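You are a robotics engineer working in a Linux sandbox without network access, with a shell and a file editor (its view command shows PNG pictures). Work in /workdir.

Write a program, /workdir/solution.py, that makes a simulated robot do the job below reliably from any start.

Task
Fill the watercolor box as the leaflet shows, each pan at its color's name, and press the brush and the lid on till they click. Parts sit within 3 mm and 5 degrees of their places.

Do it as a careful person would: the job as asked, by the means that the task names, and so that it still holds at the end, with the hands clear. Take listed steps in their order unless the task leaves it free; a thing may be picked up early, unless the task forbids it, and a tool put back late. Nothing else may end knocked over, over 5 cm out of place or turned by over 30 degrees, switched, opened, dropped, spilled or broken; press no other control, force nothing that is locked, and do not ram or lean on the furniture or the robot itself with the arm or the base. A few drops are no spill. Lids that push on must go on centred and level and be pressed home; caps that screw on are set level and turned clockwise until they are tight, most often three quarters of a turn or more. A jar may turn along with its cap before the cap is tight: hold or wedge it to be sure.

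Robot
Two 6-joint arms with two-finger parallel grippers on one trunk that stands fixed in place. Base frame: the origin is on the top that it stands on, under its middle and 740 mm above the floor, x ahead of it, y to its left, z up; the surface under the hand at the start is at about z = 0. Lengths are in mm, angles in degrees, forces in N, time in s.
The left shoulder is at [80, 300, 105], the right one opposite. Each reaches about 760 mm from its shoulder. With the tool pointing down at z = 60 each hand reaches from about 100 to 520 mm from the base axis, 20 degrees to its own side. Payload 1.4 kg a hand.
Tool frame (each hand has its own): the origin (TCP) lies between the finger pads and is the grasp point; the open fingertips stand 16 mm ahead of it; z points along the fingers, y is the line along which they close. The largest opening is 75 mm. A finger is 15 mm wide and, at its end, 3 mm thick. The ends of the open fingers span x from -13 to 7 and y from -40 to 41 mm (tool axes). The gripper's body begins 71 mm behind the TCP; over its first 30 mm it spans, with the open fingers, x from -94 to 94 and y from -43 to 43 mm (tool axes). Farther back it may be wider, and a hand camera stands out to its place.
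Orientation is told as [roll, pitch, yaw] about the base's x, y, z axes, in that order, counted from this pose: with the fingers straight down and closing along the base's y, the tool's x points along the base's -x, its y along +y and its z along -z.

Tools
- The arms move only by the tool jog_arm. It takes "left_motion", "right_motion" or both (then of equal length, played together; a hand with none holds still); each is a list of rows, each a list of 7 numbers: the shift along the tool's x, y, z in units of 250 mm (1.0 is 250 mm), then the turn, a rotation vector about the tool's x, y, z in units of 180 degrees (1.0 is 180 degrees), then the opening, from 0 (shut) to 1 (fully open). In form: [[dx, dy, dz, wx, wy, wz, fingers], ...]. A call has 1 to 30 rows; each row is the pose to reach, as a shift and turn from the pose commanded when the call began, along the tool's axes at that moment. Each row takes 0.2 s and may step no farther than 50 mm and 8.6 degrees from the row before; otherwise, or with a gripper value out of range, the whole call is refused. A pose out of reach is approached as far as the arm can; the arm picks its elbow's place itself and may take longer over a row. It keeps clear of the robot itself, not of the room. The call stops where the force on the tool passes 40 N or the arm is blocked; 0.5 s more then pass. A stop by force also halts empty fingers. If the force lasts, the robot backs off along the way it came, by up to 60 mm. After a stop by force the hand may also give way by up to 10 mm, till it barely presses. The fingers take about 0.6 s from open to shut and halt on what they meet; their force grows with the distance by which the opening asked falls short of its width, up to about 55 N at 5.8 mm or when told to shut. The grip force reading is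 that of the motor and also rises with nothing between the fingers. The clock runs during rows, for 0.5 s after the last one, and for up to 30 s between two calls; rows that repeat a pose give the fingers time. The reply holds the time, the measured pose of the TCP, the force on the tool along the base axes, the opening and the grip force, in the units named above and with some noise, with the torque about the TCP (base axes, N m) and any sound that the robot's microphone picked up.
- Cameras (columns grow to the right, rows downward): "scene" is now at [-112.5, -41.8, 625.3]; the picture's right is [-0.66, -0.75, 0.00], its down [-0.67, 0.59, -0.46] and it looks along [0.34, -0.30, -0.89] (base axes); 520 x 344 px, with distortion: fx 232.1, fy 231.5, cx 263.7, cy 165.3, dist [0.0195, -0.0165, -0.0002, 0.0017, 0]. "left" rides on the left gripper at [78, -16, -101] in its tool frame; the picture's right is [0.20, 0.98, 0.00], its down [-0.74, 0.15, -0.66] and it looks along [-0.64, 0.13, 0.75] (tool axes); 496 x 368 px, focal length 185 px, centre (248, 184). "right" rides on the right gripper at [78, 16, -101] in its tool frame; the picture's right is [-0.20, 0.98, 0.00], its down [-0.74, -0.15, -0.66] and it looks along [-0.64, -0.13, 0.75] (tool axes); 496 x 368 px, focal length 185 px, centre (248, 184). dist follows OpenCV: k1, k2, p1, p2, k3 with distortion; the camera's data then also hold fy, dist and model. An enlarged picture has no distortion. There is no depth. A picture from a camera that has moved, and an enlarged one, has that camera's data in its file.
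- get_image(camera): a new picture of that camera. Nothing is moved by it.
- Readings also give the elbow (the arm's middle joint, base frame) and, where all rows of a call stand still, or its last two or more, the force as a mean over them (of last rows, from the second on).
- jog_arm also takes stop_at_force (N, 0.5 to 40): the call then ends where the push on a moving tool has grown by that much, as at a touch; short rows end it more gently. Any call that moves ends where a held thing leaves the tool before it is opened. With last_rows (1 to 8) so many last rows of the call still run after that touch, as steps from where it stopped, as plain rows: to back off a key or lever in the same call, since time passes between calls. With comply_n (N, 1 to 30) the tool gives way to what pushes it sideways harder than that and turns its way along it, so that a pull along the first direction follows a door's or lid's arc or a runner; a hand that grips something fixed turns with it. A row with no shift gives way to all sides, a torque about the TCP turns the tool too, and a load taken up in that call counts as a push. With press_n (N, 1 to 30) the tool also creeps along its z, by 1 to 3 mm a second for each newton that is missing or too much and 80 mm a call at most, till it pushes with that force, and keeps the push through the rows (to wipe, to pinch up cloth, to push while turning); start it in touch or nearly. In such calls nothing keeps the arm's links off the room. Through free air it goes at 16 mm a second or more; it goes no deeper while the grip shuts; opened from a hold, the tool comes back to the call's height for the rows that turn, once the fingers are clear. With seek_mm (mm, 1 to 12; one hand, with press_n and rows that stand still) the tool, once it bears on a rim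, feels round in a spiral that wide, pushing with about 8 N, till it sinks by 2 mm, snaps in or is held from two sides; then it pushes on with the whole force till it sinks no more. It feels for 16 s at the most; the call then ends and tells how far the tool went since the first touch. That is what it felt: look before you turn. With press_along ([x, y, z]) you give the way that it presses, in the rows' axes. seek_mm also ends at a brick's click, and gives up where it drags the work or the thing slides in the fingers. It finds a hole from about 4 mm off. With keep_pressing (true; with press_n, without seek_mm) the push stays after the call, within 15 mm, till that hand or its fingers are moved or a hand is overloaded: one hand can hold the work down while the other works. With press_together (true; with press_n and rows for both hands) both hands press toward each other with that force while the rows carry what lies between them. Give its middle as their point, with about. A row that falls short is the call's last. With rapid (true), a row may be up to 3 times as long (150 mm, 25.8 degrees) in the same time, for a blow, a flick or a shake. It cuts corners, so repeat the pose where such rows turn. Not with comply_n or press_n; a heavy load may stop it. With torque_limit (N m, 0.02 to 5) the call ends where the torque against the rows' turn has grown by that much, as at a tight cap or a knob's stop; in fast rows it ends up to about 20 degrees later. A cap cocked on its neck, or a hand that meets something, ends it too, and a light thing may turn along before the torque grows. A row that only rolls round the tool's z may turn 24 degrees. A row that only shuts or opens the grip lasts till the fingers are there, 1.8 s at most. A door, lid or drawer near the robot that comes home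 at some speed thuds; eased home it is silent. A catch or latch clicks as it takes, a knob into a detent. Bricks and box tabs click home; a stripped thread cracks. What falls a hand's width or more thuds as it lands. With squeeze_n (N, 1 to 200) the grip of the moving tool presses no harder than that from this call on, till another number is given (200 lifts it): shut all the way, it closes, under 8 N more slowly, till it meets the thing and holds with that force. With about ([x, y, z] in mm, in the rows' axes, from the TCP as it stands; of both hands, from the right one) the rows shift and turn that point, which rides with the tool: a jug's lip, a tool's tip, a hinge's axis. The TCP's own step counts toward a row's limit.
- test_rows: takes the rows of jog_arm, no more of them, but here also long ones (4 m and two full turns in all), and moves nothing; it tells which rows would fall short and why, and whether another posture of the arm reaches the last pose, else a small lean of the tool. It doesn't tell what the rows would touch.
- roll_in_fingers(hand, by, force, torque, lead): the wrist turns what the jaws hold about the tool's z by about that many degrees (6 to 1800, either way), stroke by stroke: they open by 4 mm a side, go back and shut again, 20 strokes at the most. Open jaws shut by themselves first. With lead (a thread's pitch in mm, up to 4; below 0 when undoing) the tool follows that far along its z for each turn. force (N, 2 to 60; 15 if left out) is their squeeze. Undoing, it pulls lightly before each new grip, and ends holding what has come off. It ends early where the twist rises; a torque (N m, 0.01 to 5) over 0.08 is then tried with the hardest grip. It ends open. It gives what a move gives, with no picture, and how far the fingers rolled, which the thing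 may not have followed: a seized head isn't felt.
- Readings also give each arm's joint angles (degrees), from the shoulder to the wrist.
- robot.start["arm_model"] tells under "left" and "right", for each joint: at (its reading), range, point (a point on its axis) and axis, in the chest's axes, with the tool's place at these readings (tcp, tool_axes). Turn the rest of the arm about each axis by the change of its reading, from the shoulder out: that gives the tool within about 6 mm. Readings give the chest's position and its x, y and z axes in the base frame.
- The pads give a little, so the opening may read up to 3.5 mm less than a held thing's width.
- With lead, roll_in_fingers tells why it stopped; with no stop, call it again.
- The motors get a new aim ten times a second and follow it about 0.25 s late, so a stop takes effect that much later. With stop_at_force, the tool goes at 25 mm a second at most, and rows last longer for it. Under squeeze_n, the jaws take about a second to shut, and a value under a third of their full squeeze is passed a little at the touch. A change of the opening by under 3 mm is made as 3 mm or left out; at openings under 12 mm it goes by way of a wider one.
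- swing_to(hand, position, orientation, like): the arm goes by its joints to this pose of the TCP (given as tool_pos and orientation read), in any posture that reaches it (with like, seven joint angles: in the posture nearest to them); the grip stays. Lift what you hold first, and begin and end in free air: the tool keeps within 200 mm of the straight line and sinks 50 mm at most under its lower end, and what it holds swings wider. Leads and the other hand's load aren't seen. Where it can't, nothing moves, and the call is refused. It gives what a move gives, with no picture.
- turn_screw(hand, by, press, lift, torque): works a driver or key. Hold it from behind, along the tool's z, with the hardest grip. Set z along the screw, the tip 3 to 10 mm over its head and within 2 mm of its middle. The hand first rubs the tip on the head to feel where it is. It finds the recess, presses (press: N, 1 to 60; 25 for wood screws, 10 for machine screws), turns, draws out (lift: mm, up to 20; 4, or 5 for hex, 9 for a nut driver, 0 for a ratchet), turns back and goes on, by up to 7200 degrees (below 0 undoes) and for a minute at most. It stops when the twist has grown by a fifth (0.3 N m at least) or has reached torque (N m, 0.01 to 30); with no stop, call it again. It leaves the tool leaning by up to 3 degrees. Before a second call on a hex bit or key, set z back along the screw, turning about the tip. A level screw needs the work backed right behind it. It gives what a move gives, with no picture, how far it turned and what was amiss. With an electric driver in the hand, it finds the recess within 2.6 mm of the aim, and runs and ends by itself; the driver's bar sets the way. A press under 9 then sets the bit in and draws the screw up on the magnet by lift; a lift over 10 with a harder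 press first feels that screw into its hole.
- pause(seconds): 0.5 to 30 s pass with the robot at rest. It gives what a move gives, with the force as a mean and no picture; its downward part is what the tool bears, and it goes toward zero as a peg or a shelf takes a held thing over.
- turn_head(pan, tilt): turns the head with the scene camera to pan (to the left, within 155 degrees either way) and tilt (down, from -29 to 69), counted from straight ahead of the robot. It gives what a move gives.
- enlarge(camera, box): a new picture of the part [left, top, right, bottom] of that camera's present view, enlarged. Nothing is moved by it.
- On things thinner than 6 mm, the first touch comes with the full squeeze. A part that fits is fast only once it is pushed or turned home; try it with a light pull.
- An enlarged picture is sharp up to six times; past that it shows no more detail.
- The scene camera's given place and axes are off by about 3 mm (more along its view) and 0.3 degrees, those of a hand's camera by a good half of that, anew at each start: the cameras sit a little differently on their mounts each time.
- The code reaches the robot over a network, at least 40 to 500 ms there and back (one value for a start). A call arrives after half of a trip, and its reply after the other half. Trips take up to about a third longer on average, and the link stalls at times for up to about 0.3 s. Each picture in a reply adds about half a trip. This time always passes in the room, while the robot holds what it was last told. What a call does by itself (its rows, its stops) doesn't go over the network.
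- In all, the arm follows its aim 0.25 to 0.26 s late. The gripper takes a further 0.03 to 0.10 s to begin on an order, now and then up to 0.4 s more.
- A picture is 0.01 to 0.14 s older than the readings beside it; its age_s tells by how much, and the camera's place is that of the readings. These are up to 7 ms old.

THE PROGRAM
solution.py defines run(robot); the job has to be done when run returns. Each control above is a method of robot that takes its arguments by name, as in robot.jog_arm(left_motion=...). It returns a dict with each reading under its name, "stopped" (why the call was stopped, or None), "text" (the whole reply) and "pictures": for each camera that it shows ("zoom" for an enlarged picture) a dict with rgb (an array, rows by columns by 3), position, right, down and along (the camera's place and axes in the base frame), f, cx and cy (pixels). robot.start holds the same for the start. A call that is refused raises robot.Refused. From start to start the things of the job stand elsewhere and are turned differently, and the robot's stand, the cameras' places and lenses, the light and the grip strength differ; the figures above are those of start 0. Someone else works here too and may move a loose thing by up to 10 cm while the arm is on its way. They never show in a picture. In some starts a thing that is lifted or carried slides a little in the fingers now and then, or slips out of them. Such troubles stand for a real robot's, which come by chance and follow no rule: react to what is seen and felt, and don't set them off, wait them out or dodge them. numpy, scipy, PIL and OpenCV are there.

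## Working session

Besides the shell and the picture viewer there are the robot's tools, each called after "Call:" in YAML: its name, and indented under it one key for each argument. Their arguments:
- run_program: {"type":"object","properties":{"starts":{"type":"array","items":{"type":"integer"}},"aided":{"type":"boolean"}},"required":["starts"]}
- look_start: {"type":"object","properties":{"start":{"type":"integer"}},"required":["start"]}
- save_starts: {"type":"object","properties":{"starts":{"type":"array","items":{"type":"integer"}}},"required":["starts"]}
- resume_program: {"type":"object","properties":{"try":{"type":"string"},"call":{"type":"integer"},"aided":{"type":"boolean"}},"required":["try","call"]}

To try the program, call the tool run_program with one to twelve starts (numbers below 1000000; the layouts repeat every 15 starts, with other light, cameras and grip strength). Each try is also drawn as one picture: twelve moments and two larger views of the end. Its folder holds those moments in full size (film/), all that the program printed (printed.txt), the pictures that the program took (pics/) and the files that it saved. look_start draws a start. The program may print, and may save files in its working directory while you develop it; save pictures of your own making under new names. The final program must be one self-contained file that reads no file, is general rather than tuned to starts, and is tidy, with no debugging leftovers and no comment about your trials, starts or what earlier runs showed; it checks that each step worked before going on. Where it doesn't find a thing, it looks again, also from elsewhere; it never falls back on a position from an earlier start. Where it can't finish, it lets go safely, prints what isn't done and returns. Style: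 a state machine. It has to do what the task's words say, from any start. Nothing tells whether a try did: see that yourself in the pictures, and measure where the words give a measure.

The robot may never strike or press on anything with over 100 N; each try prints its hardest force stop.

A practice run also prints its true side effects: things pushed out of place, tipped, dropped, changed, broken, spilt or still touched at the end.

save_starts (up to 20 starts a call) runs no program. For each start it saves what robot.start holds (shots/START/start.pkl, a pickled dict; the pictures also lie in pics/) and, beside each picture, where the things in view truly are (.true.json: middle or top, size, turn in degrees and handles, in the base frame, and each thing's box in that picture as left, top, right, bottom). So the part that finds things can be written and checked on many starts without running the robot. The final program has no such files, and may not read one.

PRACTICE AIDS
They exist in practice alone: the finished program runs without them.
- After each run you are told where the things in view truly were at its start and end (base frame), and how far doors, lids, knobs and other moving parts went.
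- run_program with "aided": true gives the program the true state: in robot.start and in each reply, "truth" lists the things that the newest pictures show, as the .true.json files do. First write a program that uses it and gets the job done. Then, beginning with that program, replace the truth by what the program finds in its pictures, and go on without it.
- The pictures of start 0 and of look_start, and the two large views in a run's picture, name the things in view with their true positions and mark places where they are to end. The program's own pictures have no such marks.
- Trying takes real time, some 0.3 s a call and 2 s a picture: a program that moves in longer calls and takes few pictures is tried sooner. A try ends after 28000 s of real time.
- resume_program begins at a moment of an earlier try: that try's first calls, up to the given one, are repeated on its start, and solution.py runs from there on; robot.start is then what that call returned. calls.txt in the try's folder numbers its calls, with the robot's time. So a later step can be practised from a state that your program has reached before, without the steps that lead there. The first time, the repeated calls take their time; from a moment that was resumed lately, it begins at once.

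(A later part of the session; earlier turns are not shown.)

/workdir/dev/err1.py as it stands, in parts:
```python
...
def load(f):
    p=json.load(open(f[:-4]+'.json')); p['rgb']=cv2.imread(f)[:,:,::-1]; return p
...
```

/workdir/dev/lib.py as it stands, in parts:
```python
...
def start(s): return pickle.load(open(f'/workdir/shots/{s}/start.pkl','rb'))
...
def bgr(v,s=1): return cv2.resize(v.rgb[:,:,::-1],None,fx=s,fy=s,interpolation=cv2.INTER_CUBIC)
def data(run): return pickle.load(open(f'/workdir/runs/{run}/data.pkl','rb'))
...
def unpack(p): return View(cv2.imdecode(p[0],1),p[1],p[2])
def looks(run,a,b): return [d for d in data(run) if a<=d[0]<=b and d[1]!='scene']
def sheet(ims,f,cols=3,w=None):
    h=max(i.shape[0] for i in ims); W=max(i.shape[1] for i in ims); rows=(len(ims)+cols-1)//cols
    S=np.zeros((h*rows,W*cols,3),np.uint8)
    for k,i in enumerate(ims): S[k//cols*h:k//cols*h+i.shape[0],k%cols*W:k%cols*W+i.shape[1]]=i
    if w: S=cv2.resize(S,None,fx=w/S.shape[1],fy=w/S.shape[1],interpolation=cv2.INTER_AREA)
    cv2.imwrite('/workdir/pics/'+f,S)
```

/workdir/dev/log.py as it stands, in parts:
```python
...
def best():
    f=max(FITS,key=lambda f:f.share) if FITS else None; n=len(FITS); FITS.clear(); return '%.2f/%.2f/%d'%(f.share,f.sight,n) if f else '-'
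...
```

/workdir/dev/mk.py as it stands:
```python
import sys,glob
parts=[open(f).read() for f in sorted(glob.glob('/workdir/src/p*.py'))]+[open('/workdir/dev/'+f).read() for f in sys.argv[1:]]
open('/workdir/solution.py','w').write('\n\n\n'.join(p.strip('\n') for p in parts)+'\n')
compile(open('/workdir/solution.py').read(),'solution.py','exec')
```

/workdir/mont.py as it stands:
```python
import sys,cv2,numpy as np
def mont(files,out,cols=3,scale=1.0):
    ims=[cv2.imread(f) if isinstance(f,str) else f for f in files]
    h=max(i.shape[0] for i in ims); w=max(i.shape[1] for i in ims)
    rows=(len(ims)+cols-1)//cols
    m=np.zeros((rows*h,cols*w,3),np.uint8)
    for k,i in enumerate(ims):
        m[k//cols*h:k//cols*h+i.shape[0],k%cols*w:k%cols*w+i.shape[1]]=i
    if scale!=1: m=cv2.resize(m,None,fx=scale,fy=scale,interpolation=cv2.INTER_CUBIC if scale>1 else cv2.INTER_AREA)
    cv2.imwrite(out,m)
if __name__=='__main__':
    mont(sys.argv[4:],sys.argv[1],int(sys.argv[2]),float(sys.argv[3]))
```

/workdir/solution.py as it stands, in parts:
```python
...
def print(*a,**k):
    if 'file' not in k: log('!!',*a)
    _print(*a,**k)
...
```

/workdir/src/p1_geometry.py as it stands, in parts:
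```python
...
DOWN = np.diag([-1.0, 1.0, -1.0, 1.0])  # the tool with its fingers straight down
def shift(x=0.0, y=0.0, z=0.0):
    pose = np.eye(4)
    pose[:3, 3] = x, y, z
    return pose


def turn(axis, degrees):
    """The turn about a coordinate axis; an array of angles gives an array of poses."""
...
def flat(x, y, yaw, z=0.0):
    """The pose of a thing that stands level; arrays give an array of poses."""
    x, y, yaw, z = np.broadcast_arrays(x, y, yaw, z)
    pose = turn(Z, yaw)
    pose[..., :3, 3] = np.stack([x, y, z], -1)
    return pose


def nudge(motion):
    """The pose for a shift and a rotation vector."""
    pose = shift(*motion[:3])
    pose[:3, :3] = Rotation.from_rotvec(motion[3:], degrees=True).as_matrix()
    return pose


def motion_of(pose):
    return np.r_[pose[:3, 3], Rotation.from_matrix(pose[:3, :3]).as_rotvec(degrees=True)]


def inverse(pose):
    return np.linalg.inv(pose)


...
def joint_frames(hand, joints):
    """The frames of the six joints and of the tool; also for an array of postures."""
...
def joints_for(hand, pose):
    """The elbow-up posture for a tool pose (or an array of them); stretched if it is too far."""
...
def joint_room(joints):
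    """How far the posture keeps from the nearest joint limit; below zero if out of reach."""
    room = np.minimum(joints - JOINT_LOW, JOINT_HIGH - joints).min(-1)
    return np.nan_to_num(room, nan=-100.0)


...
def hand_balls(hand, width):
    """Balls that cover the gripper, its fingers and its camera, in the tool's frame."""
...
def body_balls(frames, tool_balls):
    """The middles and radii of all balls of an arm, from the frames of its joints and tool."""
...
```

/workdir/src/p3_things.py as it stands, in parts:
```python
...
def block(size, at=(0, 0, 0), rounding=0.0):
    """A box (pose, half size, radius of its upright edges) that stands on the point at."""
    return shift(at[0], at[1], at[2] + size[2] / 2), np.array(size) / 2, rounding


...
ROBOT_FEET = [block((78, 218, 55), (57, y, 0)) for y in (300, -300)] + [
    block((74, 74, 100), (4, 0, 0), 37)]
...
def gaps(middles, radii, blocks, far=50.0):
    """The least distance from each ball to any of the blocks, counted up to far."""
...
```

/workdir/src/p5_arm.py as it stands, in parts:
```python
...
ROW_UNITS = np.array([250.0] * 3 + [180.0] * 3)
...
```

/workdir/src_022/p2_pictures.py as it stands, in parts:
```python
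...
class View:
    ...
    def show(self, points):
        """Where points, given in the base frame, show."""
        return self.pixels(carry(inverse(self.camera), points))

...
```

```bash
cd /workdir; sed -n '/CLIP brush/,/RELEASE/p' runs/025_start12/log.txt | cut -c1-160; cat src/p1_geometry.py > solution.py; cat >> solution.py <<'E'

def run(robot):
    np.set_printoptions(suppress=True,precision=1,linewidth=200)
    r=robot.pause(seconds=0.5)
    def R(r): return (nudge([0,0,0,*Rotation.from_euler('xyz',r['right_orientation'],degrees=True).as_rotvec(True)])@DOWN)[:3,:3]
    def move(dz,n=1,**k):
        nonlocal r
        d=R(r).T@np.array([0,0,dz])/250
        r=robot.jog_arm(right_motion=[[*(d*(i+1)/n),0,0,0,0] for i in range(n)]+[[*d,0,0,0,0]]*2,**k)
        p=robot.get_image(camera='right'); T={t['name']:t for t in p['truth']}
        print(dz,r['right_tool_pos'],r['right_ft_force'],T['travel brush']['centre'],T['travel brush']['foot_top_z'],T['watercolor tray']['foot_top_z'],[l for l in r['text'].splitlines()+p['text'].splitlines() if l.startswith('heard')],r['stopped'] and 'STOP')
    for dz in (-4,-3,-2,-2,-2,-2,-2,-3,-4,-5,-6,-8,-10,-12): move(dz)
    for dz in (3,3,3,3): move(dz)
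E
```

```text
 436   582 CLIP brush right
 438   583   tray 0.71/0.87/1 [ 0.2 -0.5 -0.2 -0.4 -0.  -0.1]
 439   583   load True 0.97/0.51/1 [ 1.3 -0.2  2.1 -0.   0.5 -0.2] w 8.8
 439   583   offset [-0.2 -0.1 13.9  0.1  0.1 -0.1] F [-1.6, 0.9, 0.5] [-0.1  0.1 15. ]
 440   588    heard: snap
 440   588 RELEASE brush right
```

Call:
resume_program:
  try: "025_start12"
  call: 439
  aided: true

```text
start 12: the program ran to its end; ended at 617 s after 37 calls; force stops 4, the hardest at 47 N; side effects: wc brush is still touched; picture: runs/026_start12/film.png
truly, at the start (base frame, mm): watercolor tray middle [274.0, -252.0, 14.0], turned -93.0 degrees; yellow paint pan middle [249.0, 75.0, 7.0], turned -119.0 degrees; orange paint pan middle [89.0, 44.0, 7.0], turned 13.0 degrees; red paint pan middle [344.0, 92.0, 7.0], turned -77.0 degrees; pink paint pan middle [210.0, 210.0, 7.0], turned 99.0 degrees; purple paint pan middle [196.0, 117.0, 7.0], turned -15.0 degrees; blue paint pan middle [443.0, -91.0, 7.0], turned -7.0 degrees; teal paint pan middle [282.0, -71.0, 7.0], turned -155.0 degrees; green paint pan middle [369.0, -58.0, 7.0], turned -48.0 degrees; brown paint pan middle [152.0, 8.0, 7.0], turned 172.0 degrees; black paint pan middle [301.0, 10.0, 7.0], turned 116.0 degrees; amber vial middle [456.0, -342.0, 15.0], turned -127.0 degrees; steel water cup middle [411.0, -183.0, 14.0], turned 24.0 degrees; square mixing dish middle [443.0, 195.0, 9.0], turned -9.0 degrees; travel brush middle [388.0, -330.0, 17.0], turned -90.0 degrees; clear lid middle [261.0, -568.0, 30.0], turned 177.0 degrees
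truly, at the end (base frame, mm): watercolor tray middle [274.0, -252.0, 14.0], turned -93.0 degrees; yellow paint pan middle [311.0, -152.0, 15.0], turned -93.0 degrees; orange paint pan middle [309.0, -181.0, 15.0], turned -93.0 degrees; red paint pan middle [308.0, -210.0, 15.0], turned -93.0 degrees; pink paint pan middle [306.0, -238.0, 15.0], turned -93.0 degrees; purple paint pan middle [304.0, -267.0, 15.0], turned 87.0 degrees; blue paint pan middle [248.0, -149.0, 15.0], turned 87.0 degrees; teal paint pan middle [247.0, -177.0, 15.0], turned 87.0 degrees; green paint pan middle [245.0, -206.0, 15.0], turned -93.0 degrees; brown paint pan middle [245.0, -235.0, 15.0], turned 87.0 degrees; black paint pan middle [243.0, -264.0, 15.0], turned -93.0 degrees; amber vial middle [307.0, -306.0, 23.0], turned -22.0 degrees; steel water cup middle [300.0, -352.0, 22.0], turned -8.0 degrees; square mixing dish middle [240.0, -346.0, 17.0], turned -3.0 degrees; travel brush middle [275.0, -215.0, 28.0], turned -93.0 degrees; clear lid middle [261.0, -568.0, 30.0], turned 177.0 degrees
-4 [276.1, -212.7, 41.0] [0.5, -0.3, 0.8] [277.0, -216.0, 33.0] [27.0, 39.0] [0.0, 28.0] [] None
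-3 [276.5, -212.6, 37.6] [-0.1, 0.4, 0.2] [277.0, -216.0, 29.0] [23.0, 35.0] [0.0, 28.0] [] None
-2 [276.4, -212.5, 35.9] [0.0, -0.6, 0.4] [277.0, -216.0, 28.0] [22.0, 33.0] [0.0, 28.0] [] None
-2 [276.0, -212.8, 33.4] [0.1, -0.1, 0.6] [277.0, -216.0, 25.0] [19.0, 31.0] [0.0, 28.0] [] None
-2 [276.1, -212.8, 31.7] [0.2, 0.2, 1.0] [277.0, -216.0, 23.0] [18.0, 29.0] [0.0, 28.0] [] None
-2 [275.8, -212.7, 30.5] [2.2, -1.2, 6.6] [277.0, -216.0, 22.0] [17.0, 27.0] [0.0, 28.0] ['heard: snap'] None
-2 [275.8, -212.8, 30.2] [-1.3, -0.5, 10.8] [277.0, -216.0, 22.0] [17.0, 27.0] [0.0, 28.0] [] None
-3 [275.1, -212.4, 29.0] [-1.6, -3.6, 20.9] [277.0, -216.0, 22.0] [17.0, 27.0] [0.0, 28.0] [] None
-4 [273.4, -212.5, 26.3] [-2.9, -5.3, 27.2] [277.0, -216.0, 22.0] [17.0, 27.0] [0.0, 28.0] [] None
-5 [275.0, -212.3, 29.4] [-1.7, -3.2, 18.6] [276.0, -216.0, 22.0] [17.0, 28.0] [0.0, 28.0] [] STOP
-6 [272.3, -212.8, 25.6] [-0.2, -4.7, 26.5] [276.0, -216.0, 22.0] [17.0, 28.0] [0.0, 28.0] [] None
-8 [274.7, -212.4, 29.5] [-1.5, -2.9, 17.9] [276.0, -216.0, 22.0] [17.0, 28.0] [0.0, 28.0] [] STOP
-10 [274.6, -212.5, 29.7] [-0.3, -3.4, 17.8] [276.0, -216.0, 23.0] [17.0, 28.0] [0.0, 28.0] [] STOP
-12 [274.6, -212.5, 29.8] [-0.6, -2.5, 17.4] [276.0, -216.0, 23.0] [17.0, 28.0] [0.0, 28.0] [] STOP
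3 [274.8, -212.3, 30.2] [0.0, -2.8, 9.0] [276.0, -216.0, 23.0] [17.0, 28.0] [0.0, 28.0] [] None
3 [274.4, -211.8, 30.6] [-0.4, -2.2, -0.2] [276.0, -215.0, 23.0] [17.0, 28.0] [0.0, 28.0] ['heard: pop'] None
3 [274.5, -212.1, 33.3] [0.4, 0.2, -1.0] [276.0, -215.0, 25.0] [20.0, 30.0] [0.0, 28.0] [] None
3 [274.2, -213.1, 35.9] [0.5, 0.6, -1.6] [275.0, -215.0, 28.0] [22.0, 33.0] [0.0, 28.0] [] None
```

```bash
cd /workdir; grep -n -A12 "purple" runs/019_start5/log.txt | head -40 | cut -c1-170; cat src/p1_geometry.py > solution.py; cat >> solution.py <<'E'

def run(robot):
    print(robot.start['text'][:900])
    r=robot.pause(seconds=0.5)
    R=(nudge([0,0,0,*Rotation.from_euler('xyz',r['left_orientation'],degrees=True).as_rotvec(True)])@DOWN)[:3,:3]
    for d in ((0,0,-3),(0,0,-10),(0,0,-20),(5,0,-10),(0,5,-10),(10,10,-10)):
        print(d,robot.test_rows(left_motion=[[*(R.T@np.array(d)/250),0,0,0,r['left_width']/75]])['text'][:330])
    robot.get_image(camera='left')
E
```

```text
159: 167   331 PREPARE purple left
160- 167   331   plan left cost 7.8 w 24 lean 20 tip [0.  0.  9.2] spot (360,160,0.0|120)
161: 167   331 REACH purple left
162- 169   343   go left True [ 82.  -8. 131.  71.   5. -16.]
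163- 170   343   see True 1.00/1.00/2 (107,387,0.0|10) (108,386,0.9|10) true [109.0, 385.0, 7.0] yaw -170.0 tilt 0 z [0.0, 14.0]
164: 170   343 GRASP purple left
165: 172   346 !! purple: the fingers did not get down beside it
166: 172   346 RECOVER purple left
167: 172   346 CHOOSE purple left
168: 172   346 PREPARE purple left
169- 172   346   plan left cost 7.8 w 24 lean 20 tip [0.  0.  9.2] spot (360,160,0.0|120)
170: 172   346 REACH purple left
171- 173   350   go left True [ 82.  -8. 131.  71.   5. -16.]
172- 174   350   see True 1.00/1.00/2 (108,386,0.9|10) (108,386,0.7|10) true [109.0, 385.0, 7.0] yaw -170.0 tilt 0 z [0.0, 14.0]
173: 174   350 GRASP purple left
174: 176   353 !! purple: the fingers did not get down beside it
175: 176   353 RECOVER purple left
176: 176   353 CHOOSE purple left
177: 176   353 PREPARE purple left
178- 176   353   plan left cost 7.8 w 24 lean 20 tip [0.  0.  9.2] spot (360,160,0.0|120)
179: 176   353 REACH purple left
180- 177   357   go left True [ 82.  -8. 131.  71.   5. -16.]
181- 178   357   see True 1.00/1.00/2 (108,386,0.7|10) (108,386,0.6|10) true [109.0, 385.0, 7.0] yaw -170.0 tilt 0 z [0.0, 14.0]
182: 178   357 GRASP purple left
183: 180   359 !! purple: the fingers did not get down beside it
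184: 180   359 RECOVER purple left
185: 180   359 CHOOSE purple left
186: 180   359 PREPARE purple left
187- 180   359   plan left cost 7.8 w 24 lean 20 tip [0.  0.  9.2] spot (360,160,0.0|120)
188: 180   359 REACH purple left
189- 181   363   go left True [ 82.  -8. 131.  71.   5. -16.]
190- 182   363   see True 1.00/1.00/2 (108,386,0.6|10) (108,386,0.5|10) true [109.0, 385.0, 7.0] yaw -170.0 tilt 0 z [0.0, 14.0]
191: 182   363 GRASP purple left
192: 184   366 !! purple: the fingers did not get down beside it
193: 184   366 RECOVER purple left
194: 184   366 CHOOSE purple left
195: 184   366 PREPARE purple left
196- 184   366   plan left cost 7.8 w 24 lean 20 tip [0.  0.  9.2] spot (360,160,0.0|120)
197: 184   366 REACH purple left
198- 185   370   go left True [ 82.  -8. 131.  71.   5. -16.]
```

Call:
resume_program:
  try: "025_start5"
  call: 178
  aided: true

```text
start 5: the program ran to its end; ended at 227 s after 8 calls; force stops 0; side effects: none; picture: runs/027_start5/film.png
truly, at the start (base frame, mm): watercolor tray middle [211.0, 64.0, 14.0], turned -158.0 degrees; yellow paint pan middle [339.0, 223.0, 7.0], turned -7.0 degrees; orange paint pan middle [218.0, 371.0, 7.0], turned 156.0 degrees; red paint pan middle [308.0, 387.0, 7.0], turned 105.0 degrees; pink paint pan middle [261.0, 457.0, 7.0], turned 29.0 degrees; blue paint pan middle [316.0, 323.0, 7.0], turned -86.0 degrees; teal paint pan middle [423.0, 301.0, 7.0], turned 67.0 degrees; green paint pan middle [270.0, 261.0, 7.0], turned -51.0 degrees; brown paint pan middle [127.0, 225.0, 7.0], turned -71.0 degrees; black paint pan middle [413.0, 368.0, 7.0], turned -86.0 degrees; amber vial middle [468.0, 375.0, 15.0], turned 102.0 degrees; steel water cup middle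 [377.0, 487.0, 14.0], turned 119.0 degrees; square mixing dish middle [437.0, 168.0, 9.0], turned -157.0 degrees; travel brush middle [449.0, 35.0, 17.0], turned -92.0 degrees; clear lid middle [255.0, -251.0, 30.0], turned 86.0 degrees; wine can middle [510.0, -475.0, 48.0], turned 90.0 degrees
truly, at the end (base frame, mm): watercolor tray middle [211.0, 64.0, 14.0], turned -158.0 degrees; yellow paint pan middle [317.0, 73.0, 15.0], turned -158.0 degrees; orange paint pan middle [290.0, 63.0, 15.0], turned 22.0 degrees; red paint pan middle [263.0, 52.0, 15.0], turned 22.0 degrees; pink paint pan middle [236.0, 40.0, 15.0], turned -158.0 degrees; purple paint pan middle [109.0, 385.0, 7.0], turned -170.0 degrees; blue paint pan middle [316.0, 323.0, 7.0], turned -86.0 degrees; teal paint pan middle [423.0, 301.0, 7.0], turned 67.0 degrees; green paint pan middle [270.0, 261.0, 7.0], turned -51.0 degrees; brown paint pan middle [127.0, 225.0, 7.0], turned -71.0 degrees; black paint pan middle [413.0, 368.0, 7.0], turned -86.0 degrees; amber vial middle [468.0, 375.0, 15.0], turned 102.0 degrees; steel water cup middle [377.0, 487.0, 14.0], turned 119.0 degrees; square mixing dish middle [437.0, 168.0, 9.0], turned -157.0 degrees; travel brush middle [449.0, 35.0, 17.0], turned -92.0 degrees; clear lid middle [255.0, -251.0, 30.0], turned 86.0 degrees
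t: 225.2
left_tool_pos: [113.3, 399.6, 48.5]
left_orientation: [2.5, 7.0, 10.8]
left_ft_force: [-0.7, 0.2, -0.5]
left_torque: [-0.08, -0.04, -0.09]
left_width: 50.1
left_grip_force: 0.0
left_joint angles: [-41.7, -22.2, 0.0, 141.5, 65.4, 95.7, -30.8]
left_elbow: [1.0, 247.1, 350.1]
left hand out of reach, approached as far as the arm can: row 1 (row 1: the arm would meet the robot's body; short by 9.0 mm and 0.0 degrees)
right_tool_pos: [201.7, -299.4, 310.4]
right_orientation: [0.0, -46.1, 0.4]
right_ft_force: [0.0, -0.6, 0.0]
right_torque: [0.02, 0.01, 0.03]
right_width: 75.0
right_grip_force: 0.0
right_joint angles: [0.1, -40.4, 0.0, 90.7, 83.6, 89.8, -0.2]
right_elbow: [-91.0, -299.9, 305.9]
left joints allow a turn about the tool's z of: [10.0, 0.0]
chest position: [-0.0, -0.1, 105.1]
chest axes: [[1.0, 0.0, 0.0], [0.0, 1.0, 0.0], [0.0, 0.0, 1.0]]
head pan, tilt: [7.7, 62.7]
(0, 0, -3) every row is in reach
(0, 0, -10) left hand would fall short: row 1 (row 1: the arm would meet the robot's body; short by 10.0 mm and 0.0 degrees; no clear posture reaches the last pose from here; it does with the tool turned by [-15.0, -3.0, 2.0] degrees about the base axes)
(0, 0, -20) left hand would fall short: row 1 (row 1: the arm would meet the robot's body; short by 20.0 mm and 0.0 degrees; no clear posture reaches the last pose from here; it does with the tool turned by [-15.0, -3.0, 2.0] degrees about the base axes)
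(5, 0, -10) left hand would fall short: row 1 (row 1: the arm would meet the robot's body; short by 11.0 mm and 0.0 degrees; no clear posture reaches the last pose from here; it does with the tool turned by [-15.0, -3.0, 2.0] degrees about the base axes)
(0, 5, -10) every row is in reach
(10, 10, -10) every row is in reach
```

```bash
cd /workdir; cat > dev/x9.py <<'E'
import pickle
def run(robot):
    r=robot.pause(seconds=0.5)
    turned = Rotation.from_euler("xyz", r["left_orientation"], degrees=True)
    now = nudge([*r["left_tool_pos"], *turned.as_rotvec(True)]) @ DOWN
    rng=np.random.default_rng(0); out=[]
    hand='left'
    while len(out)<700:
        a=rng.uniform(-100,100); d=rng.uniform(70,150)
        p=(60+d*np.cos(np.radians(a)),300+d*np.sin(np.radians(a)))
        if len(out)%3==0: p=(109,385)+rng.normal(size=2)*8
        tool=flat(*p,rng.uniform(0,360),8)@turn(Y,rng.uniform(-40,40))@turn(X,rng.choice([0,0,10,-10,20,-20]))@DOWN@shift(z=-16)
        q=joints_for(hand,tool)
        if joint_room(q)<3: continue
        fr=joint_frames(hand,q); tb=hand_balls(hand,50); m,rad=body_balls(fr,tb); h=slice(-len(tb),None)
        own=((np.linalg.norm(m[h,None]-m[None,:8],axis=-1)-rad[:8]).min(1)-rad[h]+12).min(); feet=gaps(m[8:],rad[8:],ROBOT_FEET).min()+5
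        if not -12<min(own,feet)<28: continue
        try: t=robot.test_rows(left_motion=[[*(motion_of(inverse(now)@tool)/ROW_UNITS).tolist(),50/75]])
        except robot.Refused as e: print(e); continue
        if not out: print(t.keys())
        out.append((tool,q,own,feet,t['text']))
    pickle.dump(out,open('oracle.pkl','wb'))
E
cd dev; python3 mk.py x9.py
```

```text
(no output)
```

Call:
resume_program:
  try: "025_start5"
  call: 175
  aided: true

```text
start 5: the program ran to its end; ended at 309 s after 701 calls; force stops 0; side effects: none; picture: runs/028_start5/film.png
truly, at the start (base frame, mm): watercolor tray middle [211.0, 64.0, 14.0], turned -158.0 degrees; yellow paint pan middle [339.0, 223.0, 7.0], turned -7.0 degrees; orange paint pan middle [218.0, 371.0, 7.0], turned 156.0 degrees; red paint pan middle [308.0, 387.0, 7.0], turned 105.0 degrees; pink paint pan middle [261.0, 457.0, 7.0], turned 29.0 degrees; blue paint pan middle [316.0, 323.0, 7.0], turned -86.0 degrees; teal paint pan middle [423.0, 301.0, 7.0], turned 67.0 degrees; green paint pan middle [270.0, 261.0, 7.0], turned -51.0 degrees; brown paint pan middle [127.0, 225.0, 7.0], turned -71.0 degrees; black paint pan middle [413.0, 368.0, 7.0], turned -86.0 degrees; amber vial middle [468.0, 375.0, 15.0], turned 102.0 degrees; steel water cup middle [377.0, 487.0, 14.0], turned 119.0 degrees; square mixing dish middle [437.0, 168.0, 9.0], turned -157.0 degrees; travel brush middle [449.0, 35.0, 17.0], turned -92.0 degrees; clear lid middle [255.0, -251.0, 30.0], turned 86.0 degrees; wine can middle [510.0, -475.0, 48.0], turned 90.0 degrees
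truly, at the end (base frame, mm): watercolor tray middle [211.0, 64.0, 14.0], turned -158.0 degrees; yellow paint pan middle [317.0, 73.0, 15.0], turned -158.0 degrees; orange paint pan middle [290.0, 63.0, 15.0], turned 22.0 degrees; red paint pan middle [263.0, 52.0, 15.0], turned 22.0 degrees; pink paint pan middle [236.0, 40.0, 15.0], turned -158.0 degrees; blue paint pan middle [316.0, 323.0, 7.0], turned -86.0 degrees; teal paint pan middle [423.0, 301.0, 7.0], turned 67.0 degrees; green paint pan middle [270.0, 261.0, 7.0], turned -51.0 degrees; brown paint pan middle [127.0, 225.0, 7.0], turned -71.0 degrees; black paint pan middle [413.0, 368.0, 7.0], turned -86.0 degrees; amber vial middle [468.0, 375.0, 15.0], turned 102.0 degrees; steel water cup middle [377.0, 487.0, 14.0], turned 119.0 degrees; square mixing dish middle [437.0, 168.0, 9.0], turned -157.0 degrees; travel brush middle [449.0, 35.0, 17.0], turned -92.0 degrees; clear lid middle [255.0, -251.0, 30.0], turned 86.0 degrees; brown shore block middle [388.0, 709.0, 7.0], turned 98.0 degrees
dict_keys(['stopped', 'text', 'left hand would fall short', 'truth', 'pictures'])
```

```bash
cd /workdir/dev; python3 - <<'E'
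from lib import *
import re,collections
O=pickle.load(open('/workdir/runs/028_start5/oracle.pkl','rb'))
print(collections.Counter(re.sub(r'-?[\d.]+','N',o[4]) for o in O).most_common(8))
ok=np.array([('every row' in o[4]) or ('no clear posture' not in o[4]) for o in O])
own=np.array([o[2] for o in O]); feet=np.array([o[3] for o in O])
for a in range(-12,32,4):
    print(a,[ '%d/%d'%(ok[m].sum(),m.sum()) for b in (-12,-4,4,12,20,28) for m in [(own>=a)&(own<a+4+100*(a==28))&(feet>=b)&(feet<b+8+100*(b==28))]])
E
```

```text
[("left hand would fall short: row N (row N: the arm would meet the robot's body; short by N mm and N degrees; no clear posture reaches the last pose from here; it does with the tool turned by [N, N, N] degrees about the base axes)", 291), ("left hand would fall short: row N (row N: the arm would meet the robot's body; short by N mm and N degrees; no clear posture reaches the last pose from here)", 216), ("left hand would fall short: row N (row N: the arm would meet the robot's body; short by N mm and N degrees; another posture of the arm reaches the last pose)", 137), ('every row is in reach', 56)]
-12 ['0/30', '0/10', '0/3', '0/11', '0/2', '0/5']
-8 ['0/15', '0/24', '0/11', '0/4', '0/5', '0/2']
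-4 ['0/15', '0/15', '0/14', '0/7', '0/5', '0/1']
0 ['0/18', '0/21', '0/6', '0/8', '1/3', '0/9']
4 ['0/19', '3/19', '0/12', '0/9', '1/4', '0/8']
8 ['1/13', '3/16', '2/12', '1/10', '3/5', '6/12']
12 ['1/14', '4/10', '4/9', '6/7', '4/6', '10/12']
16 ['0/12', '0/8', '5/12', '7/7', '4/4', '13/14']
20 ['0/12', '2/9', '6/7', '6/6', '5/5', '14/14']
24 ['1/10', '1/4', '4/7', '3/3', '4/4', '12/12']
28 ['1/34', '6/20', '19/24', '16/17', '14/14', '0/0']
```

```bash
cd /workdir/dev; cat > t8.py <<'E'
from lib import *
hand='left'; P=flat(109,385,10); res=[]
for yaw,w in ((0,36),(90,24),(180,36),(270,24)):
  for lean in range(-45,46,5):
    for side in (0,5,-5,10,-10,15,-15):
      for off in (0,6,-6,11,-11):
        if w==36 and abs(off)>6: continue
        tool=P@turn(Z,yaw)@shift(-off,0,7.3+5.5*np.sin(np.radians(abs(lean))))@turn(Y,-lean)@turn(X,side)@DOWN@shift(z=-16)
        q=joints_for(hand,tool)
        if joint_room(q)<3: continue
        fr=joint_frames(hand,q); tb=hand_balls(hand,w+12); m,rad=body_balls(fr,tb); h=slice(-len(tb),None)
        own=((np.linalg.norm(m[h,None]-m[None,:8],axis=-1)-rad[:8]).min(1)-rad[h]+12).min(); feet=gaps(m[8:],rad[8:],ROBOT_FEET).min()+5
        res.append((min(own-14,feet-10),yaw,lean,side,off,own,feet,q.round()))
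for s in (0,5,10,15):
    print('side',s)
    for r in sorted([r for r in res if abs(r[3])==s],key=lambda r:-r[0])[:5]: print('  ',np.round(r[:7],1),r[7])
O=pickle.load(open('/workdir/runs/028_start5/oracle.pkl','rb'))
# fit the foot and base better
ok=np.array([('every row' in o[4]) or ('no clear posture' not in o[4]) for o in O])
M=[body_balls(joint_frames(hand,o[1]),hand_balls(hand,50)) for o in O]; rad=M[0][1]; M=np.array([m[0] for m in M]); nb=len(hand_balls(hand,50))
own=np.array([o[2] for o in O]); best=[]
for sx in (60,70,78,90):
  for sy in (200,218,230):
    for sz in (10,20,30,40,55,70):
      f=gaps(M[:,8:],rad[8:],[block((sx,sy,sz),(57,300,0))]).min(1)
      for m in (0,3,6,9,12,15,18):
        for o in (10,12,14,16): best.append((((f>m)&(own>o))!=ok).sum().item() ) ; best[-1]=(best[-1],sx,sy,sz,m,o)
print(sorted(best)[:8],ok.sum())
E
python3 t8.py
```

```text
side 0
   [  0.7   0.  -45.    0.   -6.   14.7  16.4] [ 28.  23. 129.  72. -13.  13.]
   [ -0.1   0.  -35.    0.   -6.   13.9  15.7] [ 30.  12. 133.  68. -11.  16.]
   [ -0.3   0.  -40.    0.   -6.   13.7  16. ] [ 29.  17. 131.  70. -12.  15.]
   [ -1.7   0.  -45.    0.    0.   12.3  10.4] [ 29.  22. 130.  72. -13.  13.]
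   [ -2.2   0.  -40.    0.    0.   11.8  10. ] [ 29.  16. 132.  70. -12.  15.]
side 5
   [  4.8   0.  -45.   -5.   -6.   19.2  14.8] [ 32.  24. 127.  73. -10.  15.]
   [  4.4   0.  -35.   -5.   -6.   18.8  14.4] [ 34.  13. 132.  69.  -9.  19.]
   [  4.4   0.  -40.   -5.   -6.   18.4  14.6] [ 33.  19. 129.  71.  -9.  17.]
   [  3.6   0.  -30.   -5.   -6.   17.6  14.3] [ 35.   8. 134.  67.  -7.  21.]
   [  1.2   0.  -10.   -5.   -6.   15.2  13.4] [ 42. -14. 143.  62.  -1.  32.]
side 10
   [  3.2   0.  -45.  -10.   -6.   23.7  13.2] [ 35.  25. 126.  74.  -8.  18.]
   [  3.2   0.  -30.  -10.   -6.   25.1  13.2] [ 38.  10. 133.  69.  -5.  24.]
   [  3.2   0.  -25.  -10.   -6.   23.2  13.2] [ 40.   5. 135.  67.  -3.  27.]
   [  3.2   0.  -40.  -10.   -6.   23.2  13.2] [ 36.  20. 128.  72.  -7.  20.]
   [  3.2   0.  -35.  -10.   -6.   23.9  13.2] [ 37.  15. 130.  70.  -6.  22.]
side 15
   [  2.7   0.    0.  -15.   -6.   23.6  12.7] [ 57. -15. 143.  63.  10.  48.]
   [  2.7   0.   -5.  -15.   -6.   28.6  12.7] [ 54. -11. 141.  64.   7.  44.]
   [  2.6   0.  -10.  -15.   -6.   30.8  12.6] [ 51.  -7. 139.  64.   5.  40.]
   [  2.6   0.  -15.  -15.   -6.   32.2  12.6] [ 48.  -2. 137.  66.   3.  36.]
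   [  2.4   0.    5.  -15.   -6.   18.7  12.4] [ 61. -19. 145.  63.  13.  53.]
[(55, 90, 200, 55, 0, 12), (56, 78, 200, 70, 3, 12), (56, 90, 200, 70, 0, 12), (58, 70, 200, 70, 6, 12), (58, 90, 200, 55, 0, 10), (59, 70, 200, 55, 6, 12), (59, 78, 200, 55, 3, 12), (59, 78, 200, 55, 6, 12)] 193
```

```bash
cd /workdir/dev; python3 - <<'E'
from lib import *
ims=[]
for d in looks('025_start5',176,176): ims.append(bgr(unpack(d[2]),1))
import glob
f=sorted(glob.glob('/workdir/runs/027_start5/pics/*left.png'))[-1]; ims.append(cv2.imread(f))
for d in looks('025_start10',392,392): ims.append(bgr(unpack(d[2]),1))
D=[d for d in data('025_start10') if d[1]=='scene']
v=unpack(D[-1][2]); ims.append(cv2.resize(bgr(v),None,fx=.5,fy=.5,interpolation=cv2.INTER_AREA))
v=unpack([d for d in D if d[0]==408][0][2]); c=v.show(np.array([197,232,9.])).astype(int); ims.append(cv2.resize(bgr(v)[c[1]-50:c[1]+50,c[0]-60:c[0]+60],None,fx=4,fy=4,interpolation=cv2.INTER_CUBIC))
c=v.show(np.array([495,129,17.])).astype(int); ims.append(cv2.resize(bgr(v)[c[1]-70:c[1]+70,c[0]-90:c[0]+90],None,fx=3,fy=3,interpolation=cv2.INTER_CUBIC))
print([d for d in D if d[0]==408][0][4]['square mixing dish'])
sheet(ims,'a.png',3)
E
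```

```text
{'name': 'square mixing dish', 'centre': [192.0, 234.0, 22.0], 'size': [44.0, 44.0, 18.0], 'yaw': -17.0, 'tilt': 90, 'foot_top_z': [0.0, 44.0]}
```

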